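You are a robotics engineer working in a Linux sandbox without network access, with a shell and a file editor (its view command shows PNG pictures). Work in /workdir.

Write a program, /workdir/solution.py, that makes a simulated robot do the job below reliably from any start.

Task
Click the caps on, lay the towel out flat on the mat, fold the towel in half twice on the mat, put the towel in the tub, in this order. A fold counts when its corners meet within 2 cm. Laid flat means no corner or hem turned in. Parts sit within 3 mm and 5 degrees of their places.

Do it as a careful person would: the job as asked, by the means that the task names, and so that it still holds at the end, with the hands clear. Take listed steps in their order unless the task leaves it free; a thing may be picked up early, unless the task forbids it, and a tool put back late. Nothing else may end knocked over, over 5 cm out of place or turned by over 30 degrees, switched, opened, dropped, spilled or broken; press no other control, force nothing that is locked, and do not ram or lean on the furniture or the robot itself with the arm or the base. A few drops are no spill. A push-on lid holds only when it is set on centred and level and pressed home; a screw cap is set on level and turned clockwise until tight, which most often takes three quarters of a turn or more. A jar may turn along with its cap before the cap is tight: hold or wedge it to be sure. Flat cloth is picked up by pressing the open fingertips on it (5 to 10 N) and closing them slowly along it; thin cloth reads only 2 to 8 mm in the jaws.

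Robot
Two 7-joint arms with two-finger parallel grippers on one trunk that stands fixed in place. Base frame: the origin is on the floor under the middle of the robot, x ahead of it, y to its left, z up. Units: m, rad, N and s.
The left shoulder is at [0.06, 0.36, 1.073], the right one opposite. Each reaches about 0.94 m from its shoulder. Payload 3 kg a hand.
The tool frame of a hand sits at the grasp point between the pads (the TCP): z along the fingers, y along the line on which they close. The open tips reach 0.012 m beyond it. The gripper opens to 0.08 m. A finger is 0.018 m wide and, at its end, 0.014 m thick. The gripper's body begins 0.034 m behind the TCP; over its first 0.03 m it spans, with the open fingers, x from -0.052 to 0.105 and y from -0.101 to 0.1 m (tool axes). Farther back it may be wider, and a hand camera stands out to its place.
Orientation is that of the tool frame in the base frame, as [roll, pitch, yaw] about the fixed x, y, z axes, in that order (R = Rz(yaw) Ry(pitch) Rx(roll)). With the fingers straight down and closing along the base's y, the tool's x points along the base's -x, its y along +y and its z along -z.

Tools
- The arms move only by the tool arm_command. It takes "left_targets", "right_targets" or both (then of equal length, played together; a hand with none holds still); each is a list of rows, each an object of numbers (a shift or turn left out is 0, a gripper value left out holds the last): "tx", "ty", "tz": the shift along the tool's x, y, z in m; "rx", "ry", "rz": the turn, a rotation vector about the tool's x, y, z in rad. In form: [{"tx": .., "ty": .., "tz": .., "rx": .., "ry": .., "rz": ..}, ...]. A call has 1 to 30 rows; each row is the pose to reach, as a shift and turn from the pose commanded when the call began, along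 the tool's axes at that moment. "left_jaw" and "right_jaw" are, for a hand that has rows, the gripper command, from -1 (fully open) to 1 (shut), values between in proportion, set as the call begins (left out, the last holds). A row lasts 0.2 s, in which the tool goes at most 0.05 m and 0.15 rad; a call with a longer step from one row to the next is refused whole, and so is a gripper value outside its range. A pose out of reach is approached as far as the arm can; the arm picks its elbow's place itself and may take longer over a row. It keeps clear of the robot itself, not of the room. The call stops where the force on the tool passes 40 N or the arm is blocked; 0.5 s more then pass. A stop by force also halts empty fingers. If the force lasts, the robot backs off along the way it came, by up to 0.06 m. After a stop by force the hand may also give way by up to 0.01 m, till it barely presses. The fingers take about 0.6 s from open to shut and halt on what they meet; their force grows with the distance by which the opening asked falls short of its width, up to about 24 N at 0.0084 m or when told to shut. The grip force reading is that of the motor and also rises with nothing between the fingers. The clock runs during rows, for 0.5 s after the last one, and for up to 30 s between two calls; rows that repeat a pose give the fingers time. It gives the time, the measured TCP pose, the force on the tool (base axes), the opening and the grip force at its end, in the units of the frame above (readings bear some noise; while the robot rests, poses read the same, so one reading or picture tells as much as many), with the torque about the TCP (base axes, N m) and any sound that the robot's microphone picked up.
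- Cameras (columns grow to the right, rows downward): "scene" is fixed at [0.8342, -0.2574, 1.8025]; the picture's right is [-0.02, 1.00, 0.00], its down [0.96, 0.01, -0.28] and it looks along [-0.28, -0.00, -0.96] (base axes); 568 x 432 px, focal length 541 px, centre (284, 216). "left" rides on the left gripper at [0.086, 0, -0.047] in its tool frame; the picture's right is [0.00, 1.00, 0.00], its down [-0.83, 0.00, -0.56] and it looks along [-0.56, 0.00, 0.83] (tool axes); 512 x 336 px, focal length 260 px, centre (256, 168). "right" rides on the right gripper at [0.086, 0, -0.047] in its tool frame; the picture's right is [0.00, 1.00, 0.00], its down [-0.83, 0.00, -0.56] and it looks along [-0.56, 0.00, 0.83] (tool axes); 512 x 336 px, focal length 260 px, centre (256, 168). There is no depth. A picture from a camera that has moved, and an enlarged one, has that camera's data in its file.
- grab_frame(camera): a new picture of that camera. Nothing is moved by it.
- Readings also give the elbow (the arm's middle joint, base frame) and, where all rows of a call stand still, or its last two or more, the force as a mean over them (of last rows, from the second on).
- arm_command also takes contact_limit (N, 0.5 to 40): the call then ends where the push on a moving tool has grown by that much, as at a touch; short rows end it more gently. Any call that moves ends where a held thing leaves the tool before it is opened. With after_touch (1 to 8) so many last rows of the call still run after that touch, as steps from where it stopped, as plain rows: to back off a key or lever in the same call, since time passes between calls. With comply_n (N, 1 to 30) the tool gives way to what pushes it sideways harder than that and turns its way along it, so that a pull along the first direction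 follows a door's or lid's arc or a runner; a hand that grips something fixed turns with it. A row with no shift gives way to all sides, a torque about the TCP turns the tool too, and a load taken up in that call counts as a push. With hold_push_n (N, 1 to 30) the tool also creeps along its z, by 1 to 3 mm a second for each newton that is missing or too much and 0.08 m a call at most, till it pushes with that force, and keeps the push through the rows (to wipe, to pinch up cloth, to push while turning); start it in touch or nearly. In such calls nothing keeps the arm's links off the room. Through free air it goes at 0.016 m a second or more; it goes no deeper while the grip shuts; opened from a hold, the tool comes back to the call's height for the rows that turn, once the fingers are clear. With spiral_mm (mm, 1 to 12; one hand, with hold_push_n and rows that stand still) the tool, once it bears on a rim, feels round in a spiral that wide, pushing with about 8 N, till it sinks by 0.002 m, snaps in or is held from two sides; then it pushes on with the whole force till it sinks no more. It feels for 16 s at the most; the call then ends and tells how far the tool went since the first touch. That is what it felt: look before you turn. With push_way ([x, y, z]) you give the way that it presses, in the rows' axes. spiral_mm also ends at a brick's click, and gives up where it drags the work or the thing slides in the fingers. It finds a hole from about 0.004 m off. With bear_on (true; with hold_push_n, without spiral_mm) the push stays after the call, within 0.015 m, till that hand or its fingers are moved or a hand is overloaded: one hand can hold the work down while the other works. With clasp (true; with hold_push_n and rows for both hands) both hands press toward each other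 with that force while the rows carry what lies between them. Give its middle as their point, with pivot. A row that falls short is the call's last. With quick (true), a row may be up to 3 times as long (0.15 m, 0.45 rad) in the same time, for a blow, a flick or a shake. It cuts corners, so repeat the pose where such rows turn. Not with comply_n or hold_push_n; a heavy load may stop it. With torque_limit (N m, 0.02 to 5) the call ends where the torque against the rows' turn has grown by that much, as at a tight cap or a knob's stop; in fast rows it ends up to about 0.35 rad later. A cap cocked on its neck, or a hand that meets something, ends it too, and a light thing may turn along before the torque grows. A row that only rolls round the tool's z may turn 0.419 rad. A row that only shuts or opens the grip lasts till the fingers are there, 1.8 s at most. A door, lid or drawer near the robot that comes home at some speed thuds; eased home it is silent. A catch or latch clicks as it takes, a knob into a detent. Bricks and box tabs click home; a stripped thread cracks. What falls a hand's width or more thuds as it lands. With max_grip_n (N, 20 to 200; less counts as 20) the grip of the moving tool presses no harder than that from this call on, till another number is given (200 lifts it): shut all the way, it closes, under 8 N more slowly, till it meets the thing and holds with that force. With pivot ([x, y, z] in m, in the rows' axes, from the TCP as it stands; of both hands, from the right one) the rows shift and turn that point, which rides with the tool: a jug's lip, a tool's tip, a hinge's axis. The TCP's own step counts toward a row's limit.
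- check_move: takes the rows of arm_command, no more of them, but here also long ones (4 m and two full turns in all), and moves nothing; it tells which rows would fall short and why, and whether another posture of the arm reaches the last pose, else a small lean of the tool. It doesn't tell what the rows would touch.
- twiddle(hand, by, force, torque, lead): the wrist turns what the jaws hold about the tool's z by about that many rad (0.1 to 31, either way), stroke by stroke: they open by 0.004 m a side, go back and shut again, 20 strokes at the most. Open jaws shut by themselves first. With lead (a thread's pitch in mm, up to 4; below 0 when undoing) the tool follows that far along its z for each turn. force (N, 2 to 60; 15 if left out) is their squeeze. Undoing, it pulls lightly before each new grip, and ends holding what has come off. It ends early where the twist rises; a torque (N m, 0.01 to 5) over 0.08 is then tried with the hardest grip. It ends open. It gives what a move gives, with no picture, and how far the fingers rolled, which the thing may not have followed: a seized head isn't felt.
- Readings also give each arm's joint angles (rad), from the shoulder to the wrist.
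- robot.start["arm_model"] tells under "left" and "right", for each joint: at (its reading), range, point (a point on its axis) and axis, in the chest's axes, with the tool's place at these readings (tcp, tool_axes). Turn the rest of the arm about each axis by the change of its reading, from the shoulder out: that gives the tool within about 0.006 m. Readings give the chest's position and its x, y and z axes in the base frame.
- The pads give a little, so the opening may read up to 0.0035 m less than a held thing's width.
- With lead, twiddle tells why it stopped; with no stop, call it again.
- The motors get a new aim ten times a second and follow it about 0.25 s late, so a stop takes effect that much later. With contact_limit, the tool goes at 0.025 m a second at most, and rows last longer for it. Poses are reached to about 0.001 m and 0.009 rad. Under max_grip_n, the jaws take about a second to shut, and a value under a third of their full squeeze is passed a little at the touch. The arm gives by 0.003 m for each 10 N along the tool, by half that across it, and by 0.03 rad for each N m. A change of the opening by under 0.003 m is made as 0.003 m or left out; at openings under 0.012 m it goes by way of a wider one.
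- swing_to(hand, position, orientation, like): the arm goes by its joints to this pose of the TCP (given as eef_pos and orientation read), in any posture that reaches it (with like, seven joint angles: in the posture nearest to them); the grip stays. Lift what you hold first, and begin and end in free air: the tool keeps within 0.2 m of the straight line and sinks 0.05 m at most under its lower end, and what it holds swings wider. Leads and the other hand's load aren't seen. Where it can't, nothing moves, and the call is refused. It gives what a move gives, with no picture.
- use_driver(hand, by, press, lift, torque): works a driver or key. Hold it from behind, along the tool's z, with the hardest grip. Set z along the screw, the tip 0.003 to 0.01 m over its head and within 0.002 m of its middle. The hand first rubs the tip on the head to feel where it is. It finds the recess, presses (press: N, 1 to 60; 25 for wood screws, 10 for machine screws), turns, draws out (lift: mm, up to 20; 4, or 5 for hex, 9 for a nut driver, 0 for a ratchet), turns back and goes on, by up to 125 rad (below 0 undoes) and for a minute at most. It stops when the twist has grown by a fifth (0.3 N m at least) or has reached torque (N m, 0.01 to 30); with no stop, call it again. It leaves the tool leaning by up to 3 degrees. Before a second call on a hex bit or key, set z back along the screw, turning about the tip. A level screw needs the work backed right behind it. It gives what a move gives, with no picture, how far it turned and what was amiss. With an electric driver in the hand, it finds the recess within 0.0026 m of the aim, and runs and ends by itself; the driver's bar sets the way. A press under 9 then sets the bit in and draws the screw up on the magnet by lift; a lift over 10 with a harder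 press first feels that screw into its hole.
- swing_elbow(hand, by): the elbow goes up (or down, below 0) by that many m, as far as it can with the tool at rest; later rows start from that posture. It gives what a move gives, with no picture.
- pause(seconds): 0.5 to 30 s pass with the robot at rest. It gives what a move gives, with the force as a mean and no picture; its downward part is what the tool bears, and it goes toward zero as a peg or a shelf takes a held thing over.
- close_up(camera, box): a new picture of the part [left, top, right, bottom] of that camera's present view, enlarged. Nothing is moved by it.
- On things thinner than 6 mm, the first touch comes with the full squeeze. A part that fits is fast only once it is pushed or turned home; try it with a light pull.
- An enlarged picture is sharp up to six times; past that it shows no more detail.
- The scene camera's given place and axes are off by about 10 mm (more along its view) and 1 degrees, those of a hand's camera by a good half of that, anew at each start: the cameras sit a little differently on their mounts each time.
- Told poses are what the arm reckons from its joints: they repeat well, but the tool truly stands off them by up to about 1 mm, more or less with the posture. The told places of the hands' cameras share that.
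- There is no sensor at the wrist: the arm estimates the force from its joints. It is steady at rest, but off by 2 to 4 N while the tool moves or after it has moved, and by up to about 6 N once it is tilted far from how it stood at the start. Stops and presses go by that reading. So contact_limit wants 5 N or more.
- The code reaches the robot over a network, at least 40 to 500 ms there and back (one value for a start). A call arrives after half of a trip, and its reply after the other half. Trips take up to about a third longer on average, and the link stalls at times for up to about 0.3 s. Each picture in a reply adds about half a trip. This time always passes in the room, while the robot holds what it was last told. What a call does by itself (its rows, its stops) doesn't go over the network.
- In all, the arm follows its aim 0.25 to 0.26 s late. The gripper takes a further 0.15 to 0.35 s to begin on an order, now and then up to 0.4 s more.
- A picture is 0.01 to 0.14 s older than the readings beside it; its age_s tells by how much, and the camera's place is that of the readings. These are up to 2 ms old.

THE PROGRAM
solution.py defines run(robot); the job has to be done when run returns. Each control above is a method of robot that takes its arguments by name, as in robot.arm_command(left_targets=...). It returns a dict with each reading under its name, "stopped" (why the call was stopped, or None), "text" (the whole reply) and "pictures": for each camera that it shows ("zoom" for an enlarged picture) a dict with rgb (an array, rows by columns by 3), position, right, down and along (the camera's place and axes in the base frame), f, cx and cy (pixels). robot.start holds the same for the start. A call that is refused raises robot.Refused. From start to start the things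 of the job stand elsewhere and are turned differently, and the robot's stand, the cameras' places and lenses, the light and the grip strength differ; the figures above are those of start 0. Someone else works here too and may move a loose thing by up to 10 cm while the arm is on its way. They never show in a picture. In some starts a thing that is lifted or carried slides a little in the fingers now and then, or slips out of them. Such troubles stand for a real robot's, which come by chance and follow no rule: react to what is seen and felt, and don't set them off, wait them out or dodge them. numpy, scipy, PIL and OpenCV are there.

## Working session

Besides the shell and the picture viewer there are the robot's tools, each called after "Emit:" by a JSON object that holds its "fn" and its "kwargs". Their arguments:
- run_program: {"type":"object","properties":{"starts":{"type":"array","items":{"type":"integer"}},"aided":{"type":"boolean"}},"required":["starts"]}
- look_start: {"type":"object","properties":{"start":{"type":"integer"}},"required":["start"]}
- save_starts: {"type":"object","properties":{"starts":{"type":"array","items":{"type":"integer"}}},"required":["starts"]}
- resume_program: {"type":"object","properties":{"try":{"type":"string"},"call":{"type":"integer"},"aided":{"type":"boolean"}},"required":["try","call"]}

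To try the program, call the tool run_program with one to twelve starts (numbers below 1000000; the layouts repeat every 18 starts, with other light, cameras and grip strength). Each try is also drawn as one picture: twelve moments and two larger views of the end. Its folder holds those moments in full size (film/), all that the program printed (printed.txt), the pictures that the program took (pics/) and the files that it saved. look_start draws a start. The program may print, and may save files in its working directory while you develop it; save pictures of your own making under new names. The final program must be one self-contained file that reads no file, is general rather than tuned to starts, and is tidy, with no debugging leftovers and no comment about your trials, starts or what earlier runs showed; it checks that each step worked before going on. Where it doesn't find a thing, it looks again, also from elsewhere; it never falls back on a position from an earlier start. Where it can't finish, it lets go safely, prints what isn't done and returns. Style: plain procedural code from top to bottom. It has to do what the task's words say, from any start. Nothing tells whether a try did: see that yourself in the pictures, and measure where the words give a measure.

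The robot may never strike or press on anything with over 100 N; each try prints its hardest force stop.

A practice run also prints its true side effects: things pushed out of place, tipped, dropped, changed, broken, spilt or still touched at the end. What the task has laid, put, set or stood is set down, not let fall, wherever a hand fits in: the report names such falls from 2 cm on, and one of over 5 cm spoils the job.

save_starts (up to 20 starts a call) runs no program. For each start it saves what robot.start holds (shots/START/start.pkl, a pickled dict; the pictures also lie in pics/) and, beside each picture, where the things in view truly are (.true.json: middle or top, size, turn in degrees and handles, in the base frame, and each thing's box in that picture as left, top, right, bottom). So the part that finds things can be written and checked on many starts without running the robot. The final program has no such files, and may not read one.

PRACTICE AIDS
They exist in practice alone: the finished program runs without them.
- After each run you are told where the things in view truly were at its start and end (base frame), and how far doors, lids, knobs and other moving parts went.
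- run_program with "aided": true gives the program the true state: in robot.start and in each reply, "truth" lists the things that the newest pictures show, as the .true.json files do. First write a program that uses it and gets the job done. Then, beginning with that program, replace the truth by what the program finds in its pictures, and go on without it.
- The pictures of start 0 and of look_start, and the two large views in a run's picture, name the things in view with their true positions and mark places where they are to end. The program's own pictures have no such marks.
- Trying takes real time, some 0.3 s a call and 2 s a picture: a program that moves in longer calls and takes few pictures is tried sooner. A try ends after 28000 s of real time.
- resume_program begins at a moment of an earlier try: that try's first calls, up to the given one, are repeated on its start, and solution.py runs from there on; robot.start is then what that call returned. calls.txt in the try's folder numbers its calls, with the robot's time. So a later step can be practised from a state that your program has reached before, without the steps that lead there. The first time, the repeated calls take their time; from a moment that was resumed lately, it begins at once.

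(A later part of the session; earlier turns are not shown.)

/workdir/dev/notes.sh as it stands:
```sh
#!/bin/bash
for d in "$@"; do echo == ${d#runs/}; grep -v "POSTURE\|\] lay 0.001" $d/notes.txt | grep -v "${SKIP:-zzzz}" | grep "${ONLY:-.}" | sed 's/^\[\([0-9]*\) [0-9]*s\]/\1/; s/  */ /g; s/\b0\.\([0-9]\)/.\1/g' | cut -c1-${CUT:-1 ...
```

Emit:
{"fn": "run_program", "kwargs": {"starts": [3,7,9,15,2,4,10,13,1,5,12,17], "aided": true}}

```text
start 3: the program ran to its end; ended at 663 s after 346 calls; force stops 2, the hardest at 40 N; side effects: shop towel is still touched; picture: runs/080_start3/film.png
truly, at the start (base frame, m): glue manifold middle [0.585, -0.419, 0.763], turned -89.0 degrees; yellow port cap middle [0.634, -0.374, 0.749], turned -160.0 degrees; yellow port cap middle [0.489, -0.379, 0.749], turned -36.0 degrees; yellow port cap middle [0.386, -0.386, 0.749], turned 22.0 degrees; yellow port cap middle [0.47, -0.432, 0.749], turned -61.0 degrees; towel middle [0.68, 0.172, 0.756], its own corners [[0.658, 0.177, 0.741], [0.61, 0.128, 0.755], [0.646, 0.152, 0.773], [0.749, 0.232, 0.741]], 28% lying open; mat top [0.54, -0.155, 0.741], turned -90.0 degrees; tub top [0.44, 0.17, 0.744], turned -90.0 degrees; tub middle [0.44, 0.17, 0.765], turned -90.0 degrees
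truly, at the end (base frame, m): glue manifold middle [0.585, -0.419, 0.763], turned -89.0 degrees; yellow port cap middle [0.634, -0.374, 0.749], turned -160.0 degrees; yellow port cap middle [0.489, -0.379, 0.749], turned -36.0 degrees; yellow port cap middle [0.386, -0.386, 0.749], turned 22.0 degrees; yellow port cap middle [0.47, -0.432, 0.749], turned -61.0 degrees; towel middle [0.483, -0.172, 0.746], its own corners [[0.379, -0.013, 0.769], [0.36, -0.271, 0.751], [0.61, -0.305, 0.742], [0.609, -0.062, 0.742]], 83% lying open; mat top [0.54, -0.155, 0.741], turned -90.0 degrees; tub top [0.44, 0.17, 0.744], turned -90.0 degrees; tub middle [0.44, 0.17, 0.765], turned -90.0 degrees; scrap tray middle [0.72, -0.425, 0.755], turned -90.0 degrees; new screen middle [0.775, -0.055, 0.765], turned -90.0 degrees; filter bell middle [0.785, -0.295, 0.777], turned -90.0 degrees; burnt screen middle [0.79, 0.005, 0.765], turned -90.0 degrees; glue filter base middle [0.795, -0.17, 0.803], turned -90.0 degrees; black thumb nut middle [0.815, -0.36, 0.749], turned -90.0 degrees; screen retainer middle [0.82, 0.065, 0.745], turned -90.0 degrees

start 7: the program ran to its end; ended at 661 s after 325 calls; force stops 0; side effects: shop towel is still touched; picture: runs/080_start7/film.png
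truly, at the start (base frame, m): glue manifold middle [0.682, -0.487, 0.763], turned -94.0 degrees; yellow port cap middle [0.472, -0.45, 0.749], turned -31.0 degrees; yellow port cap middle [0.55, -0.441, 0.749], turned -150.0 degrees; yellow port cap middle [0.617, -0.435, 0.749], turned -75.0 degrees; yellow port cap middle [0.523, -0.486, 0.749], turned 136.0 degrees; towel middle [0.793, 0.158, 0.756], its own corners [[0.77, 0.152, 0.741], [0.761, 0.08, 0.744], [0.744, 0.13, 0.766], [0.835, 0.248, 0.741]], 26% lying open; mat top [0.64, -0.205, 0.741], turned -90.0 degrees; tub top [0.54, 0.12, 0.744], turned -90.0 degrees; tub middle [0.54, 0.12, 0.765], turned -90.0 degrees; scrap tray middle [0.82, -0.475, 0.755], turned -90.0 degrees; test record slip middle [0.475, 0.39, 0.881], its own corners [[0.425, 0.424, 0.88], [0.425, 0.356, 0.881], [0.525, 0.356, 0.88], [0.525, 0.424, 0.88]], 100% lying open
truly, at the end (base frame, m): glue manifold middle [0.682, -0.487, 0.763], turned -94.0 degrees; yellow port cap middle [0.472, -0.45, 0.749], turned -31.0 degrees; yellow port cap middle [0.55, -0.441, 0.749], turned -150.0 degrees; yellow port cap middle [0.617, -0.435, 0.749], turned -75.0 degrees; yellow port cap middle [0.523, -0.486, 0.749], turned 136.0 degrees; towel middle [0.719, -0.021, 0.752], its own corners [[0.659, 0.07, 0.754], [0.758, 0.063, 0.755], [0.609, -0.076, 0.756], [0.693, -0.159, 0.77]], 38% lying open; mat top [0.64, -0.205, 0.741], turned -90.0 degrees; tub top [0.54, 0.12, 0.744], turned -90.0 degrees; screen retainer middle [0.92, 0.015, 0.745], turned -90.0 degrees; burnt screen middle [0.89, -0.045, 0.765], turned -90.0 degrees; tub middle [0.54, 0.12, 0.765], turned -90.0 degrees; new screen middle [0.875, -0.105, 0.765], turned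 -90.0 degrees; glue filter base middle [0.895, -0.22, 0.803], turned -90.0 degrees; leaflet middle [1.079, -0.205, 0.873], turned -90.0 degrees

start 9: the program ran to its end; ended at 661 s after 352 calls; force stops 0; side effects: shop towel is still touched; picture: runs/080_start9/film.png
truly, at the start (base frame, m): glue manifold middle [0.58, -0.519, 0.763], turned -151.0 degrees; yellow port cap middle [0.47, -0.557, 0.749], turned -110.0 degrees; yellow port cap middle [0.372, -0.393, 0.749], turned 66.0 degrees; yellow port cap middle [0.572, -0.432, 0.749], turned -64.0 degrees; yellow port cap middle [0.418, -0.428, 0.749], turned 24.0 degrees; towel middle [0.69, 0.085, 0.755], its own corners [[0.668, 0.085, 0.741], [0.657, 0.012, 0.749], [0.654, 0.031, 0.752], [0.738, 0.179, 0.741]], 27% lying open; mat top [0.59, -0.205, 0.741], turned -90.0 degrees; tub top [0.49, 0.12, 0.744], turned -90.0 degrees; tub middle [0.49, 0.12, 0.765], turned -90.0 degrees; test record slip middle [0.425, 0.39, 0.881], its own corners [[0.375, 0.424, 0.88], [0.375, 0.356, 0.881], [0.475, 0.356, 0.88], [0.475, 0.424, 0.88]], 100% lying open; rubber stamp middle [0.54, 0.405, 0.918], turned -90.0 degrees; test record slip middle [0.429, 0.462, 0.881], its own corners [[0.379, 0.496, 0.88], [0.379, 0.428, 0.88], [0.479, 0.428, 0.88], [0.479, 0.496, 0.88]], 100% lying open
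truly, at the end (base frame, m): glue manifold middle [0.58, -0.519, 0.763], turned -151.0 degrees; yellow port cap middle [0.47, -0.557, 0.749], turned -110.0 degrees; yellow port cap middle [0.372, -0.393, 0.749], turned 66.0 degrees; yellow port cap middle [0.572, -0.432, 0.749], turned -64.0 degrees; yellow port cap middle [0.418, -0.428, 0.749], turned 24.0 degrees; towel middle [0.467, -0.247, 0.981], its own corners [[0.482, -0.254, 0.795], [0.476, -0.192, 0.938], [0.479, -0.213, 1.142], [0.454, -0.229, 0.926]], 11% lying open; mat top [0.59, -0.205, 0.741], turned -90.0 degrees; tub top [0.49, 0.12, 0.744], turned -90.0 degrees; scrap tray middle [0.77, -0.475, 0.755], turned -90.0 degrees

start 15: the program ran to its end; ended at 661 s after 355 calls; force stops 3, the hardest at 40 N; side effects: none; picture: runs/080_start15/film.png
truly, at the start (base frame, m): glue manifold middle [0.549, -0.657, 0.763], turned 98.0 degrees; yellow port cap middle [0.64, -0.639, 0.749], turned -30.0 degrees; yellow port cap middle [0.411, -0.626, 0.749], turned -138.0 degrees; yellow port cap middle [0.359, -0.708, 0.749], turned -63.0 degrees; yellow port cap middle [0.471, -0.627, 0.749], turned 5.0 degrees; towel middle [0.711, -0.031, 0.755], its own corners [[0.69, -0.037, 0.741], [0.692, -0.111, 0.743], [0.672, -0.082, 0.761], [0.751, 0.063, 0.741]], 28% lying open; mat top [0.54, -0.355, 0.741], turned -90.0 degrees; tub top [0.44, -0.03, 0.744], turned -90.0 degrees; rubber stamp middle [0.49, 0.255, 0.918], turned -90.0 degrees; tub middle [0.44, -0.03, 0.765], turned -90.0 degrees; test record slip middle [0.375, 0.24, 0.881], its own corners [[0.325, 0.274, 0.88], [0.325, 0.206, 0.881], [0.425, 0.206, 0.88], [0.425, 0.274, 0.88]], 100% lying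 open; stem guide block middle [0.59, 0.335, 0.895], turned -96.0 degrees; scrap tray middle [0.72, -0.625, 0.755], turned -90.0 degrees; filter bell middle [0.785, -0.495, 0.777], turned -90.0 degrees; burnt screen middle [0.79, -0.195, 0.765], turned -90.0 degrees; screen retainer middle [0.82, -0.135, 0.745], turned -90.0 degrees
truly, at the end (base frame, m): glue manifold middle [0.549, -0.657, 0.763], turned 98.0 degrees; yellow port cap middle [0.64, -0.639, 0.749], turned -30.0 degrees; yellow port cap middle [0.411, -0.626, 0.749], turned -138.0 degrees; yellow port cap middle [0.359, -0.708, 0.749], turned -63.0 degrees; yellow port cap middle [0.471, -0.627, 0.749], turned 5.0 degrees; towel middle [0.508, -0.358, 0.747], its own corners [[0.37, -0.217, 0.744], [0.655, -0.218, 0.742], [0.613, -0.494, 0.742], [0.415, -0.488, 0.742]], 81% lying open; mat top [0.54, -0.355, 0.741], turned -90.0 degrees; tub top [0.44, -0.03, 0.744], turned -90.0 degrees; tub middle [0.44, -0.03, 0.765], turned -90.0 degrees; scrap tray middle [0.72, -0.625, 0.755], turned -90.0 degrees; new screen middle [0.775, -0.255, 0.765], turned -90.0 degrees; filter bell middle [0.785, -0.495, 0.777], turned -90.0 degrees; burnt screen middle [0.79, -0.195, 0.765], turned -90.0 degrees; glue filter base middle [0.795, -0.37, 0.803], turned -90.0 degrees; black thumb nut middle [0.815, -0.56, 0.749], turned -90.0 degrees; screen retainer middle [0.82, -0.135, 0.745], turned -90.0 degrees

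start 2: the program ran to its end; ended at 424 s after 236 calls; force stops 0; side effects: none; picture: runs/080_start2/film.png
truly, at the start (base frame, m): glue manifold middle [0.472, -0.353, 0.764], turned -76.0 degrees; yellow port cap middle [0.345, -0.493, 0.749], turned -166.0 degrees; yellow port cap middle [0.463, -0.461, 0.749], turned 159.0 degrees; yellow port cap middle [0.516, -0.494, 0.749], turned -116.0 degrees; yellow port cap middle [0.598, -0.404, 0.749], turned 155.0 degrees; towel middle [0.661, 0.234, 0.758], its own corners [[0.644, 0.229, 0.741], [0.655, 0.162, 0.757], [0.633, 0.174, 0.763], [0.666, 0.358, 0.741]], 26% lying open; mat top [0.54, -0.155, 0.741], turned -90.0 degrees; tub top [0.44, 0.17, 0.744], turned -90.0 degrees; tub middle [0.44, 0.17, 0.765], turned -90.0 degrees; scrap tray middle [0.72, -0.425, 0.755], turned -90.0 degrees; filter bell middle [0.785, -0.295, 0.777], turned -90.0 degrees
truly, at the end (base frame, m): glue manifold middle [0.473, -0.354, 0.764], turned -74.0 degrees; yellow port cap middle [0.345, -0.493, 0.749], turned -166.0 degrees; yellow port cap middle [0.463, -0.461, 0.749], turned 159.0 degrees; yellow port cap middle [0.516, -0.494, 0.749], turned -116.0 degrees; yellow port cap middle [0.598, -0.404, 0.749], turned 155.0 degrees; towel middle [0.443, 0.175, 0.749], its own corners [[0.383, 0.108, 0.765], [0.378, 0.1, 0.761], [0.377, 0.101, 0.749], [0.378, 0.109, 0.745]], 26% lying open; mat top [0.54, -0.155, 0.741], turned -90.0 degrees; tub top [0.44, 0.17, 0.744], turned -90.0 degrees; test record slip middle [0.375, 0.44, 0.881], its own corners [[0.325, 0.474, 0.88], [0.325, 0.406, 0.881], [0.425, 0.406, 0.88], [0.425, 0.474, 0.88]], 100% lying open; scrap tray middle [0.72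, -0.425, 0.755], turned -90.0 degrees; tub middle [0.44, 0.17, 0.765], turned -90.0 degrees; filter bell middle [0.785, -0.295, 0.777], turned -90.0 degrees

start 4: the program ran to its end; ended at 404 s after 201 calls; force stops 4, the hardest at 40 N; side effects: none; picture: runs/080_start4/film.png
truly, at the start (base frame, m): glue manifold middle [0.511, -0.686, 0.763], turned -92.0 degrees; yellow port cap middle [0.326, -0.628, 0.749], turned 34.0 degrees; yellow port cap middle [0.4, -0.68, 0.749], turned -173.0 degrees; yellow port cap middle [0.38, -0.747, 0.749], turned 62.0 degrees; yellow port cap middle [0.321, -0.747, 0.749], turned 97.0 degrees; towel middle [0.605, -0.123, 0.755], its own corners [[0.588, -0.118, 0.741], [0.568, -0.193, 0.743], [0.555, -0.166, 0.759], [0.669, -0.017, 0.741]], 28% lying open; mat top [0.49, -0.405, 0.741], turned -90.0 degrees; tub top [0.39, -0.08, 0.744], turned -90.0 degrees; burnt screen middle [0.74, -0.245, 0.765], turned -90.0 degrees; tub middle [0.39, -0.08, 0.765], turned -90.0 degrees; screen retainer middle [0.77, -0.185, 0.745], turned -90.0 degrees; new screen middle [0.725, -0.305, 0.765], turned -90.0 degrees; filter bell middle [0.735, -0.545, 0.777], turned -90.0 degrees; glue filter base middle [0.745, -0.42, 0.803], turned -90.0 degrees; scrap tray middle [0.67, -0.675, 0.755], turned -90.0 degrees
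truly, at the end (base frame, m): glue manifold middle [0.511, -0.686, 0.763], turned -92.0 degrees; yellow port cap middle [0.326, -0.628, 0.749], turned 34.0 degrees; yellow port cap middle [0.4, -0.68, 0.749], turned -173.0 degrees; yellow port cap middle [0.38, -0.747, 0.749], turned 62.0 degrees; yellow port cap middle [0.321, -0.747, 0.749], turned 97.0 degrees; towel middle [0.398, -0.079, 0.749], its own corners [[0.338, -0.161, 0.754], [0.338, -0.16, 0.745], [0.334, -0.156, 0.745], [0.334, -0.141, 0.745]], 26% lying open; mat top [0.49, -0.405, 0.741], turned -90.0 degrees; tub top [0.39, -0.08, 0.744], turned -90.0 degrees; test record slip middle [0.325, 0.19, 0.881], its own corners [[0.275, 0.224, 0.88], [0.275, 0.156, 0.881], [0.375, 0.156, 0.88], [0.375, 0.224, 0.88]], 100% lying open; test record slip middle [0.329, 0.262, 0.881], its own corners [[0.279, 0.296, 0.88], [0.279, 0.228, 0.88], [0.379, 0.228, 0.88], [0.379, 0.296, 0.88]], 100% lying open; scrap tray middle [0.67, -0.675, 0.755], turned -90.0 degrees; filter bell middle [0.735, -0.545, 0.777], turned -90.0 degrees; tub middle [0.39, -0.08, 0.765], turned -90.0 degrees; black thumb nut middle [0.765, -0.61, 0.749], turned -90.0 degrees; glue filter base middle [0.745, -0.42, 0.803], turned -90.0 degrees

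start 10: the program ran to its end; ended at 428 s after 219 calls; force stops 0; side effects: none; picture: runs/080_start10/film.png
truly, at the start (base frame, m): glue manifold middle [0.615, -0.501, 0.764], turned -143.0 degrees; yellow port cap middle [0.693, -0.644, 0.749], turned -116.0 degrees; yellow port cap middle [0.513, -0.521, 0.749], turned -1.0 degrees; yellow port cap middle [0.472, -0.533, 0.749], turned -5.0 degrees; yellow port cap middle [0.595, -0.611, 0.749], turned 43.0 degrees; towel middle [0.743, -0.022, 0.755], its own corners [[0.722, -0.019, 0.741], [0.71, -0.094, 0.744], [0.711, -0.079, 0.749], [0.802, 0.087, 0.741]], 29% lying open; mat top [0.64, -0.305, 0.741], turned -90.0 degrees; tub top [0.54, 0.02, 0.744], turned -90.0 degrees; tub middle [0.54, 0.02, 0.765], turned -90.0 degrees; test record slip middle [0.475, 0.29, 0.881], its own corners [[0.425, 0.324, 0.88], [0.425, 0.256, 0.881], [0.525, 0.256, 0.88], [0.525, 0.324, 0.88]], 100% lying open
truly, at the end (base frame, m): glue manifold middle [0.615, -0.501, 0.764], turned -143.0 degrees; yellow port cap middle [0.693, -0.644, 0.749], turned -116.0 degrees; yellow port cap middle [0.513, -0.521, 0.749], turned -1.0 degrees; yellow port cap middle [0.472, -0.533, 0.749], turned -5.0 degrees; yellow port cap middle [0.595, -0.611, 0.749], turned 43.0 degrees; towel middle [0.543, 0.022, 0.751], its own corners [[0.483, -0.057, 0.757], [0.485, -0.056, 0.746], [0.479, -0.052, 0.745], [0.48, -0.041, 0.745]], 25% lying open; mat top [0.64, -0.305, 0.741], turned -90.0 degrees; tub top [0.54, 0.02, 0.744], turned -90.0 degrees; test record slip middle [0.475, 0.29, 0.881], its own corners [[0.425, 0.324, 0.88], [0.425, 0.256, 0.881], [0.525, 0.256, 0.88], [0.525, 0.324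, 0.88]], 100% lying open; tub middle [0.54, 0.02, 0.765], turned -90.0 degrees

start 13: the program ran to its end; ended at 661 s after 365 calls; force stops 6, the hardest at 40 N; side effects: shop towel is still touched; picture: runs/080_start13/film.png
truly, at the start (base frame, m): glue manifold middle [0.59, -0.35, 0.764], turned -138.0 degrees; yellow port cap middle [0.32, -0.457, 0.749], turned -133.0 degrees; yellow port cap middle [0.409, -0.379, 0.749], turned -95.0 degrees; yellow port cap middle [0.572, -0.497, 0.749], turned -169.0 degrees; yellow port cap middle [0.487, -0.389, 0.749], turned -4.0 degrees; towel middle [0.668, 0.179, 0.756], its own corners [[0.645, 0.176, 0.741], [0.628, 0.117, 0.767], [0.646, 0.11, 0.758], [0.714, 0.3, 0.741]], 31% lying open; mat top [0.54, -0.155, 0.741], turned -90.0 degrees; tub top [0.44, 0.17, 0.744], turned -90.0 degrees; burnt screen middle [0.79, 0.005, 0.765], turned -90.0 degrees; new screen middle [0.775, -0.055, 0.765], turned -90.0 degrees; scrap tray middle [0.72, -0.425, 0.755], turned -90.0 degrees; tub middle [0.44, 0.17, 0.765], turned -90.0 degrees; screen retainer middle [0.82, 0.065, 0.745], turned -90.0 degrees; glue filter base middle [0.795, -0.17, 0.803], turned -90.0 degrees; filter bell middle [0.785, -0.295, 0.777], turned -90.0 degrees
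truly, at the end (base frame, m): glue manifold middle [0.59, -0.35, 0.764], turned -138.0 degrees; yellow port cap middle [0.423, -0.367, 0.75], turned -43.0 degrees; yellow port cap middle [0.572, -0.497, 0.749], turned -169.0 degrees; yellow port cap middle [0.487, -0.389, 0.749], turned -4.0 degrees; towel middle [0.539, -0.106, 0.934], its own corners [[0.542, 0.099, 1.003], [0.547, -0.128, 0.843], [0.559, -0.28, 0.93], [0.525, -0.075, 0.798]], 16% lying open; mat top [0.54, -0.155, 0.741], turned -90.0 degrees; tub top [0.44, 0.17, 0.744], turned -90.0 degrees; tub middle [0.44, 0.17, 0.765], turned -90.0 degrees; filter bell middle [0.785, -0.295, 0.777], turned -90.0 degrees; burnt screen middle [0.79, 0.005, 0.765], turned -90.0 degrees; glue filter base middle [0.795, -0.17, 0.803], turned -90.0 degrees; scrap tray middle [0.72, -0.425, 0.755], turned -90.0 degrees; new screen middle [0.775, -0.055, 0.765], turned -90.0 degrees; screen retainer middle [0.82, 0.065, 0.745], turned -90.0 degrees; rubber stamp middle [0.49, 0.455, 0.918], turned -90.0 degrees; test record slip middle [0.375, 0.44, 0.881], its own corners [[0.325, 0.474, 0.88], [0.325, 0.406, 0.881], [0.425, 0.406, 0.88], [0.425, 0.474, 0.88]], 100% lying open
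truly, parts that move: press lever turns from 0 (shut) to 105 (open) degrees: -0 at the start, -0 to -0 on the way, -0 at the end

start 1: the program ran to its end; ended at 376 s after 214 calls; force stops 3, the hardest at 40 N; side effects: none; picture: runs/080_start1/film.png
truly, at the start (base frame, m): glue manifold middle [0.603, -0.413, 0.763], turned -91.0 degrees; yellow port cap middle [0.523, -0.399, 0.749], turned -16.0 degrees; yellow port cap middle [0.415, -0.439, 0.749], turned 48.0 degrees; yellow port cap middle [0.362, -0.449, 0.749], turned -148.0 degrees; yellow port cap middle [0.371, -0.409, 0.749], turned 178.0 degrees; towel middle [0.683, 0.158, 0.756], its own corners [[0.659, 0.152, 0.741], [0.666, 0.093, 0.78], [0.669, 0.089, 0.774], [0.68, 0.276, 0.741]], 28% lying open; mat top [0.54, -0.155, 0.741], turned -90.0 degrees; tub top [0.44, 0.17, 0.744], turned -90.0 degrees; tub middle [0.44, 0.17, 0.765], turned -90.0 degrees; scrap tray middle [0.72, -0.425, 0.755], turned -90.0 degrees; filter bell middle [0.785, -0.295, 0.777], turned -90.0 degrees; black thumb nut middle [0.815, -0.36, 0.749], turned -90.0 degrees; rubber stamp middle [0.49, 0.455, 0.918], turned -90.0 degrees; burnt screen middle [0.79, 0.005, 0.765], turned -90.0 degrees; new screen middle [0.775, -0.055, 0.765], turned -90.0 degrees; test record slip middle [0.375, 0.44, 0.881], its own corners [[0.325, 0.474, 0.88], [0.325, 0.406, 0.881], [0.425, 0.406, 0.88], [0.425, 0.474, 0.88]], 100% lying open
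truly, at the end (base frame, m): glue manifold middle [0.603, -0.413, 0.763], turned -91.0 degrees; yellow port cap middle [0.523, -0.399, 0.749], turned -16.0 degrees; yellow port cap middle [0.415, -0.439, 0.749], turned 48.0 degrees; yellow port cap middle [0.362, -0.449, 0.749], turned -148.0 degrees; yellow port cap middle [0.371, -0.409, 0.749], turned 178.0 degrees; towel middle [0.445, 0.172, 0.749], its own corners [[0.389, 0.096, 0.752], [0.382, 0.092, 0.745], [0.376, 0.099, 0.745], [0.372, 0.118, 0.746]], 27% lying open; mat top [0.54, -0.155, 0.741], turned -90.0 degrees; tub top [0.44, 0.17, 0.744], turned -90.0 degrees; test record slip middle [0.375, 0.44, 0.881], its own corners [[0.325, 0.474, 0.88], [0.325, 0.406, 0.881], [0.425, 0.406, 0.88], [0.425, 0.474, 0.88]], 100% lying open; rubber stamp middle [0.49, 0.455, 0.918], turned -90.0 degrees; scrap tray middle [0.72, -0.425, 0.755], turned -90.0 degrees; tub middle [0.44, 0.17, 0.765], turned -90.0 degrees; filter bell middle [0.785, -0.295, 0.777], turned -90.0 degrees

start 5: the program ran to its end; ended at 387 s after 218 calls; force stops 3, the hardest at 40 N; side effects: none; picture: runs/080_start5/film.png
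truly, at the start (base frame, m): glue manifold middle [0.558, -0.52, 0.763], turned 146.0 degrees; yellow port cap middle [0.441, -0.486, 0.749], turned 22.0 degrees; yellow port cap middle [0.448, -0.55, 0.749], turned -56.0 degrees; yellow port cap middle [0.367, -0.464, 0.749], turned -34.0 degrees; yellow port cap middle [0.37, -0.515, 0.749], turned 44.0 degrees; towel middle [0.698, 0.085, 0.755], its own corners [[0.678, 0.092, 0.741], [0.652, 0.017, 0.745], [0.658, 0.039, 0.749], [0.776, 0.183, 0.741]], 29% lying open; mat top [0.54, -0.255, 0.741], turned -90.0 degrees; tub top [0.44, 0.07, 0.744], turned -90.0 degrees; new screen middle [0.775, -0.155, 0.765], turned -90.0 degrees; burnt screen middle [0.79, -0.095, 0.765], turned -90.0 degrees; tub middle [0.44, 0.07, 0.765], turned -90.0 degrees; screen retainer middle [0.82, -0.035, 0.745], turned -90.0 degrees; glue filter base middle [0.795, -0.27, 0.803], turned -90.0 degrees; filter bell middle [0.785, -0.395, 0.777], turned -90.0 degrees
truly, at the end (base frame, m): glue manifold middle [0.558, -0.52, 0.763], turned 146.0 degrees; yellow port cap middle [0.441, -0.486, 0.749], turned 22.0 degrees; yellow port cap middle [0.448, -0.55, 0.749], turned -56.0 degrees; yellow port cap middle [0.367, -0.464, 0.749], turned -34.0 degrees; yellow port cap middle [0.37, -0.515, 0.749], turned 44.0 degrees; towel middle [0.446, 0.075, 0.749], its own corners [[0.374, 0.008, 0.745], [0.384, -0.007, 0.745], [0.382, 0.0, 0.745], [0.384, 0.012, 0.745]], 27% lying open; mat top [0.54, -0.255, 0.741], turned -90.0 degrees; tub top [0.44, 0.07, 0.744], turned -90.0 degrees; test record slip middle [0.375, 0.34, 0.881], its own corners [[0.325, 0.374, 0.88], [0.325, 0.306, 0.881], [0.425, 0.306, 0.88], [0.425,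 0.374, 0.88]], 100% lying open; rubber stamp middle [0.49, 0.355, 0.918], turned -90.0 degrees; test record slip middle [0.379, 0.412, 0.881], its own corners [[0.329, 0.446, 0.88], [0.329, 0.378, 0.88], [0.429, 0.378, 0.88], [0.429, 0.446, 0.88]], 100% lying open; ink pad middle [0.485, 0.455, 0.886], turned -88.0 degrees; bronze bush middle [0.59, 0.435, 0.912], slid to 0.0 (shut 0.0, open 0.01); stem guide block middle [0.59, 0.435, 0.895], turned -96.0 degrees; scrap tray middle [0.72, -0.525, 0.755], turned -90.0 degrees; tub middle [0.44, 0.07, 0.765], turned -90.0 degrees
truly, parts that move: bronze bush slides from 0 (shut) to 10 (open) mm: 0 at the start, 0 to 0 on the way, 0 at the end

start 12: the program ran to its end; ended at 662 s after 325 calls; force stops 1, the hardest at 40 N; side effects: none; picture: runs/080_start12/film.png
truly, at the start (base frame, m): glue manifold middle [0.667, -0.472, 0.764], turned 106.0 degrees; yellow port cap middle [0.513, -0.61, 0.749], turned 20.0 degrees; yellow port cap middle [0.471, -0.577, 0.749], turned -159.0 degrees; yellow port cap middle [0.721, -0.607, 0.749], turned 66.0 degrees; yellow port cap middle [0.465, -0.48, 0.749], turned 127.0 degrees; towel middle [0.771, 0.09, 0.756], its own corners [[0.751, 0.094, 0.741], [0.723, 0.029, 0.75], [0.724, 0.036, 0.754], [0.812, 0.195, 0.741]], 26% lying open; mat top [0.64, -0.255, 0.741], turned -90.0 degrees; tub top [0.54, 0.07, 0.744], turned -90.0 degrees; tub middle [0.54, 0.07, 0.765], turned -90.0 degrees; burnt screen middle [0.89, -0.095, 0.765], turned -90.0 degrees; test record slip middle [0.475, 0.34, 0.881], its own corners [[0.425, 0.374, 0.88], [0.425, 0.306, 0.881], [0.525, 0.306, 0.88], [0.525, 0.374, 0.88]], 100% lying open;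 new screen middle [0.875, -0.155, 0.765], turned -90.0 degrees; screen retainer middle [0.92, -0.035, 0.745], turned -90.0 degrees; test record slip middle [0.479, 0.412, 0.881], its own corners [[0.429, 0.446, 0.88], [0.429, 0.378, 0.88], [0.529, 0.378, 0.88], [0.529, 0.446, 0.88]], 100% lying open; scrap tray middle [0.82, -0.525, 0.755], turned -90.0 degrees
truly, at the end (base frame, m): glue manifold middle [0.667, -0.472, 0.764], turned 106.0 degrees; yellow port cap middle [0.513, -0.61, 0.749], turned 20.0 degrees; yellow port cap middle [0.471, -0.577, 0.749], turned -159.0 degrees; yellow port cap middle [0.721, -0.607, 0.749], turned 66.0 degrees; yellow port cap middle [0.465, -0.48, 0.749], turned 127.0 degrees; towel middle [0.646, -0.201, 0.746], its own corners [[0.765, -0.36, 0.761], [0.487, -0.325, 0.742], [0.537, -0.031, 0.741], [0.772, -0.097, 0.745]], 83% lying open; mat top [0.64, -0.255, 0.741], turned -90.0 degrees; tub top [0.54, 0.07, 0.744], turned -90.0 degrees; tub middle [0.54, 0.07, 0.765], turned -90.0 degrees; new screen middle [0.875, -0.155, 0.765], turned -90.0 degrees; burnt screen middle [0.89, -0.095, 0.765], turned -90.0 degrees; screen retainer middle [0.92, -0.035, 0.745], turned -90.0 degrees; test record slip middle [0.475, 0.34, 0.881], its own corners [[0.425, 0.374, 0.88], [0.425, 0.306, 0.881], [0.525, 0.306, 0.88], [0.525, 0.374, 0.88]], 100% lying open; glue filter base middle [0.895, -0.27, 0.803], turned -90.0 degrees

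start 17: the program ran to its end; ended at 660 s after 314 calls; force stops 0; side effects: shop towel is still touched; picture: runs/080_start17/film.png
truly, at the start (base frame, m): glue manifold middle [0.686, -0.446, 0.763], turned -135.0 degrees; yellow port cap middle [0.533, -0.4, 0.749], turned 4.0 degrees; yellow port cap middle [0.457, -0.408, 0.749], turned 148.0 degrees; yellow port cap middle [0.572, -0.359, 0.749], turned -165.0 degrees; yellow port cap middle [0.524, -0.499, 0.749], turned 76.0 degrees; towel middle [0.749, 0.189, 0.756], its own corners [[0.728, 0.186, 0.741], [0.739, 0.105, 0.758], [0.706, 0.155, 0.765], [0.796, 0.308, 0.741]], 28% lying open; mat top [0.64, -0.155, 0.741], turned -90.0 degrees; tub middle [0.54, 0.17, 0.765], turned -90.0 degrees; burnt screen middle [0.89, 0.005, 0.765], turned -90.0 degrees; new screen middle [0.875, -0.055, 0.765], turned -90.0 degrees; screen retainer middle [0.92, 0.065, 0.745], turned -90.0 degrees; glue filter base middle [0.895, -0.17, 0.803], turned -90.0 degrees; filter bell middle [0.885, -0.295, 0.777], turned -90.0 degrees
truly, at the end (base frame, m): glue manifold middle [0.686, -0.446, 0.763], turned -135.0 degrees; yellow port cap middle [0.533, -0.4, 0.749], turned 4.0 degrees; yellow port cap middle [0.457, -0.408, 0.749], turned 148.0 degrees; yellow port cap middle [0.572, -0.359, 0.749], turned -165.0 degrees; yellow port cap middle [0.524, -0.499, 0.749], turned 76.0 degrees; towel middle [0.754, -0.059, 0.749], its own corners [[0.758, 0.136, 0.741], [0.638, -0.051, 0.756], [0.74, -0.245, 0.742], [0.694, -0.116, 0.749]], 37% lying open; mat top [0.64, -0.155, 0.741], turned -90.0 degrees; burnt screen middle [0.89, 0.005, 0.765], turned -90.0 degrees; screen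 retainer middle [0.92, 0.065, 0.745], turned -90.0 degrees; new screen middle [0.875, -0.055, 0.765], turned -90.0 degrees; tub middle [0.539, 0.17, 0.765], turned -90.0 degrees; glue filter base middle [0.895, -0.17, 0.803], turned -90.0 degrees; filter bell middle [0.885, -0.295, 0.777], turned -90.0 degrees; leaflet middle [1.079, -0.155, 0.873], turned -90.0 degrees; black thumb nut middle [0.915, -0.36, 0.749], turned -90.0 degrees; scrap tray middle [0.82, -0.425, 0.755], turned -90.0 degrees
```

```bash
cd /workdir; ONLY="did\|tail\|FLAT\|SEEN\|FOLD\|TUB\|UNFIN\|CRASH\|FAIL\|PACKET\|END\|^.* v " CUT=84 bash dev/notes.sh runs/080_start{2,4,10,1,5} | sed 's/SEEN //'
```

```text
== 080_start2
0 v 1 (.028,0)
9 .271 [197. 178. 125. 152.] [17. 11. 41. 13.] bow 25.5 off 516
19 did one
22 tail .3846 .711 .5403 2
34 did aslant
38 tail .3452 1.749e-07 .4905 1
55 did hem
64 .893 [242. 300. 279. 283.] [1. 2. 0. 0.] bow 8.6 off 205
87 did hem
96 .985 [296. 283. 281. 293.] [1. 1. 1. 0.] bow 10.6 off 179
115 1.003 [295. 286. 290. 292.] [1. 1. 0. 2.] bow 4.1 off 175
134 1.023 [297. 289. 295. 294.] [0. 3. 2. 2.] bow 2.6 off 180
134 true FLAT (-153,-113,12) (139,-112,2) (133,180,8) (-162,181,6) open 1.0
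163 FOLD1 MAX298 -147,-114,17 -148,-120,10 -150,178,2 -151,177,13
211 PACKET .1511 .1533 .9337
211 FOLD2 MAX21 -146,-26,22 -153,-31,19 -150,-29,5 -150,-20,2
235 TUB .1506 .1546 .9446 .08888
235 TUB MAX20 -157,264,25 -162,256,21 -163,257,9 -162,265,5
236 END MAX20 -157,264,25 -162,256,21 -163,257,9 -162,265,5
== 080_start4
0 v 7 ()
9 .263 [136. 136. 180. 167.] [20. 2. 12. 22.] bow 19.0 off 385
19 did one
22 tail .3929 .826 .5009 0
34 did aslant
38 tail .3514 .232 .5417 1
53 did hem
65 .950 [272. 295. 274. 292.] [0. 1. 8. 1.] bow 9.7 off 166
85 .980 [281. 297. 283. 289.] [1. 1. 1. 0.] bow 6.7 off 165
107 .993 [283. 297. 284. 293.] [6. 1. 1. 2.] bow 8.1 off 164
107 true FLAT (-170,-132,7) (123,-144,4) (127,153,4) (-164,148,2) open .98
140 FOLD1 MAX293 -101,-118,26 -91,-110,2 -101,174,2 -103,175,3
176 PACKET .148 .152 .9487
176 FOLD2 MAX17 -101,-33,13 -103,-34,3 -100,-31,2 -100,-19,2
200 TUB .1514 .1563 .9349 .09416
200 TUB MAX22 -153,244,14 -153,245,5 -157,249,5 -157,264,5
201 END MAX22 -153,244,14 -153,245,5 -157,249,5 -157,264,5
== 080_start10
0 v 5 (.028,0)
15 .284 [159. 128. 167. 201.] [14. 2. 40. 11.] bow 27.1 off 387
25 did one
28 tail .3892 .829 .4561 0
40 did aslant
44 tail .3506 .003509 .5515 1
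60 did hem
69 .911 [260. 296. 275. 279.] [2. 0. 1. 2.] bow 12.2 off 171
91 .953 [269. 297. 288. 279.] [ 2. 2. 12. 2.] bow 9.1 off 187
110 .999 [280. 299. 289. 294.] [0. 0. 5. 0.] bow 6.1 off 175
129 1.017 [292. 294. 290. 294.] [1. 0. 3. 1.] bow 4.0 off 175
129 true FLAT (-155,-114,10) (134,-128,5) (146,168,2) (-149,176,2) open .99
158 FOLD1 MAX296 -147,-127,14 -148,-130,2 -143,166,2 -150,166,2
194 PACKET .151 .151 .9498
194 FOLD2 MAX19 -145,-24,20 -151,-31,3 -149,-31,2 -152,-19,2
218 TUB .1508 .1531 .929 .08523
218 TUB MAX20 -157,248,17 -155,249,6 -161,253,5 -160,264,5
219 END MAX20 -157,248,17 -155,249,6 -161,253,5 -160,264,5
== 080_start1
0 v 11 ()
9 .273 [172. 181. 149. 142.] [ 2. 35. 18. 23.] bow 27.4 off 434
19 did one
22 tail .3918 .8878 .4828 0
34 did aslant
38 tail .3511 .122 .5414 1
54 did hem
63 .928 [270. 295. 271. 283.] [1. 2. 1. 1.] bow 11.3 off 152
82 .964 [277. 294. 288. 281.] [1. 1. 1. 1.] bow 10.9 off 153
104 .990 [282. 296. 287. 287.] [0. 0. 0. 0.] bow 9.7 off 155
123 1.004 [287. 294. 288. 292.] [1. 1. 2. 1.] bow 6.1 off 160
123 true FLAT (-167,-142,2) (128,-148,4) (133,150,2) (-161,149,2) open 1.0
153 FOLD1 MAX298 -153,-148,2 -148,-146,2 -149,149,2 -152,150,3
189 PACKET .148 .15 .9563
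189 FOLD2 MAX12 -150,-33,6 -153,-34,4 -152,-29,3 -151,-22,2
213 TUB .1543 .1555 .9287 .08717
213 TUB MAX28 -151,251,12 -158,247,5 -164,254,5 -168,273,6
214 END MAX28 -151,251,12 -158,247,5 -164,254,5 -168,273,6
== 080_start5
0 v 3 ()
9 .288 [161. 128. 179. 186.] [24. 2. 29. 4.] bow 21.9 off 433
19 did one
22 tail .3796 .7307 .3497 1
34 did aslant
38 tail .3512 .2317 .5114 1
55 did hem
67 .943 [263. 296. 291. 283.] [1. 1. 2. 0.] bow 9.3 off 166
86 .975 [273. 297. 292. 287.] [2. 1. 6. 0.] bow 5.6 off 161
108 1.005 [281. 299. 293. 293.] [1. 1. 4. 0.] bow 3.2 off 163
127 1.016 [284. 297. 293. 295.] [0. 0. 3. 1.] bow 2.5 off 161
127 true FLAT (-161,-149,2) (132,-155,7) (132,143,2) (-164,136,2) open 1.0
157 FOLD1 MAX298 -150,-143,2 -148,-149,2 -150,148,2 -151,149,4
193 PACKET .1489 .1535 .9422
193 FOLD2 MAX12 -147,-33,6 -155,-34,4 -148,-30,3 -145,-27,2
217 TUB .1565 .1585 .9151 .08886
217 TUB MAX19 -166,263,5 -156,248,5 -158,255,5 -156,267,5
218 END MAX19 -166,263,5 -156,248,5 -158,255,5 -156,267,5
```

```bash
cd /workdir && ONLY="did\|tail\|FLAT\|SEEN\|FOLD\|TUB\|UNFIN\|CRASH\|FAIL\|PACKET\|END\|^.* v " CUT=80 bash dev/notes.sh runs/080_start{12,13,17} | sed 's/SEEN //'
```

```text
== 080_start12
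0 v 10 (.028)
9 .261 [147. 138. 167. 182.] [25. 27. 21. 4.] bow 27.4 off 464
19 did one
22 tail .3914 .8171 .512 1
34 did aslant
38 tail .3598 .004563 .5208 1
53 did hem
62 .953 [268. 297. 282. 286.] [0. 1. 1. 1.] bow 9.7 off 163
84 .968 [277. 298. 284. 284.] [1. 2. 3. 1.] bow 7.4 off 168
103 1.003 [285. 295. 289. 293.] [1. 1. 3. 1.] bow 3.6 off 163
103 true FLAT (-161,-130,9) (133,-139,2) (129,158,2) (-165,157,2) open .99
132 FOLD1 MAX294 -150,-131,10 -148,-131,2 -150,159,2 -151,163,3
184 PACKET .1607 .1719 .8416
184 FOLD2 MAX53 -148,-29,13 -142,-50,2 -155,-18,2 -162,0,5
184 FAILED
214 .453 [117. 150. 370. 357.] [31. 28. 33. 60.] bow 43.7 off 379
226 did one
229 tail .4014 6.073e-09 .396 1
245 did tips
249 tail .4092 5.964e-10 .4429 1
255 did bared
259 tail .4081 4.913e-09 .391 1
276 did hem
288 .767 [248. 255. 233. 281.] [386. 16. 1. 1.] bow 35.8 off 161
313 did hem
322 .867 [299. 276. 245. 265.] [1. 2. 0. 1.] bow 18.3 off 225
325 UNFINISHED cap
== 080_start13
0 v 4 (.028)
9 .301 [154. 144. 178. 199.] [14. 2. 33. 26.] bow 24.5 off 455
19 did one
22 tail .391 .7795 .4906 1
34 did aslant
38 tail .3467 .0004456 .5315 1
54 did hem
63 .915 [269. 294. 286. 269.] [1. 1. 2. 0.] bow 6.4 off 162
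85 .961 [268. 301. 295. 278.] [1. 0. 1. 1.] bow 17.3 off 170
104 .998 [282. 299. 297. 285.] [1. 0. 0. 1.] bow 8.1 off 168
104 true FLAT (-161,-125,18) (127,-131,2) (126,164,12) (-166,162,3) open .98
136 FOLD1 MAX306 -164,-143,4 -129,-153,2 -152,142,2 -151,153,3
136 FAILED
165 .417 [139. 121. 343. 344.] [29. 29. 44. 46.] bow 35.3 off 327
177 did one
180 tail .3894 .4488 .2995 0
197 did aslant
201 tail .392 .8684 .3022 1
218 did hem
230 .238 [267. 353. 106. 98.] [27. 17. 29. 26.] bow 27.6 off 207
266 did one
269 tail .3784 .4052 .2515 3
281 did aslant
285 tail .3399 .001709 .5896 1
287 did None
295 .596 [258. 296. 276. 280.] [ 1. 16. 19. 151.] bow 103.6 off 310
306 did one
309 tail .2623 9.588e-09 .2566 1
311 did None
319 .239 [263. 248. 57. 143.] [18. 39. 9. 33.] bow 37.9 off 322
330 did one
333 tail .2377 4.689e-09 .2628 0
335 did None
343 .308 [220. 203. 166. 125.] [60. 12. 19. 3.] bow 40.2 off 402
354 did one
357 tail .3952 .6633 .4501 0
365 UNFINISHED cap
== 080_start17
0 v 8 (.028)
9 .278 [136. 138. 186. 183.] [19. 4. 23. 19.] bow 16.9 off 465
19 did one
22 tail .3949 .7421 .5595 1
34 did aslant
38 tail .3537 .001746 .5564 1
53 did hem
65 .970 [278. 295. 282. 288.] [0. 2. 4. 1.] bow 7.4 off 160
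84 .999 [285. 298. 289. 289.] [2. 1. 3. 0.] bow 3.6 off 163
106 1.020 [288. 298. 292. 294.] [0. 0. 1. 1.] bow 2.3 off 158
106 true FLAT (-157,-136,4) (140,-143,5) (134,155,2) (-161,152,2) open .99
135 FOLD1 MAX299 -153,-144,5 -150,-149,2 -151,148,2 -153,150,3
171 PACKET .1506 .1524 .9497
171 FOLD2 MAX10 -147,-31,11 -149,-35,3 -148,-30,2 -150,-26,2
195 TUB .1581 .17 .8794 .1018
195 TUB MAX66 -166,259,10 -100,269,5 -111,277,5 -161,250,7
195 FAILED
224 .244 [159. 133. 154. 144.] [14. 27. 6. 4.] bow 21.5 off 371
236 did one
239 tail .1619 .3497 .212 0
241 did None
249 .243 [169. 136. 156. 172.] [ 2. 3. 62. 1.] bow 39.9 off 287
261 did one
264 tail .2831 .3365 .4513 1
266 did None
274 .461 [215. 108. 288. 257.] [12. 2. 18. 37.] bow 32.1 off 288
285 did one
288 tail .3398 .004646 .412 1
302 did tips
306 tail .3503 9.063e-09 .3968 1
312 did bared
314 UNFINISHED cap
```

```bash
cd /workdir && for s in 2 4 10 1 5 17; do echo == $s; awk '/FOLD2/{f=1} f' runs/080_start$s/notes.txt | grep "FOLD2\|scooped\|hung\|laid\|TUB MAX\|ROOM\|room\|ODD" | sed 's/^\[\([0-9]*\) [0-9]*s\]//; s/  */ /g' | cut -c1-100; done
```

```text
== 2
 FOLD2 MAX21 -146,-26,22 -153,-31,19 -150,-29,5 -150,-20,2
 NO ROOM -0.002625
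 scooped l z7.3 F9.8 gap6.8 
 scooped r z7.1 F6.5 gap4.6 
 scooped MAX20 -147,-24,22 -152,-31,18 -150,-29,5 -150,-20,2
 hung MAX34 -148,255,70 -157,259,57 -162,277,56 -161,286,61
 laid MAX19 -158,263,24 -162,254,20 -163,257,9 -162,265,5
 TUB MAX20 -157,264,25 -162,256,21 -163,257,9 -162,265,5
== 4
 FOLD2 MAX17 -101,-33,13 -103,-34,3 -100,-31,2 -100,-19,2
 NO ROOM -0.002625
 scooped l z5.5 F3.7 gap4.7 
 scooped r z5.7 F7.4 gap4.3 
 scooped MAX20 -94,-34,14 -96,-36,2 -99,-32,2 -100,-19,2
 hung MAX31 -149,241,62 -150,268,58 -155,270,56 -156,272,60
 laid MAX22 -153,244,14 -153,245,5 -157,249,5 -158,264,5
 TUB MAX22 -153,244,14 -153,245,5 -157,249,5 -157,264,5
== 10
 FOLD2 MAX19 -145,-24,20 -151,-31,3 -149,-31,2 -152,-19,2
 NO ROOM -0.002625
 scooped l z6.1 F4.3 gap4.7 
 scooped r z5.6 F6.2 gap5.8 
 scooped MAX21 -143,-25,20 -151,-32,3 -149,-31,2 -152,-19,2
 hung MAX32 -162,230,71 -162,253,59 -170,258,56 -168,259,64
 laid MAX18 -161,249,14 -156,250,6 -162,254,6 -160,265,5
 TUB MAX20 -157,248,17 -155,249,6 -161,253,5 -160,264,5
== 1
 FOLD2 MAX12 -150,-33,6 -153,-34,4 -152,-29,3 -151,-22,2
 NO ROOM -0.002625
 scooped l z5.3 F9.0 gap5.6 
 scooped r z5.8 F4.6 gap4.1 
 scooped MAX14 -149,-34,6 -150,-36,4 -150,-31,3 -151,-22,2
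 hung MAX43 -149,232,65 -160,251,56 -163,271,56 -165,272,62
 laid MAX29 -151,251,15 -159,247,5 -164,254,5 -168,273,6
 TUB MAX28 -151,251,12 -158,247,5 -164,254,5 -168,273,6
== 5
 FOLD2 MAX12 -147,-33,6 -155,-34,4 -148,-30,3 -145,-27,2
 NO ROOM -0.01471
 scooped l z5.3 F6.5 gap5.3 
 scooped r z7.0 F4.6 gap3.4 
 scooped MAX9 -151,-26,7 -152,-33,5 -148,-31,3 -145,-27,2
 hung MAX26 -163,261,79 -157,272,58 -158,274,57 -155,275,60
 laid MAX19 -166,263,5 -156,248,5 -158,254,5 -156,267,5
 TUB MAX19 -166,263,5 -156,248,5 -158,255,5 -156,267,5
== 17
 FOLD2 MAX10 -147,-31,11 -149,-35,3 -148,-30,2 -150,-26,2
 NO ROOM -0.002624
 ODD row 2 (left hand): the held thing left the tool; the commanded p 
 scooped l z7.1 F2.9 gap11.5 
 scooped r z7.6 F4.7 gap5.0 
 scooped MAX9 -152,-26,9 -152,-33,3 -148,-30,3 -150,-26,2
 hung MAX89 -176,250,74 -113,268,23 -110,282,23 -166,265,59
 laid MAX66 -165,259,10 -100,270,5 -111,277,5 -161,251,7
 TUB MAX66 -166,259,10 -100,269,5 -111,277,5 -161,250,7
```

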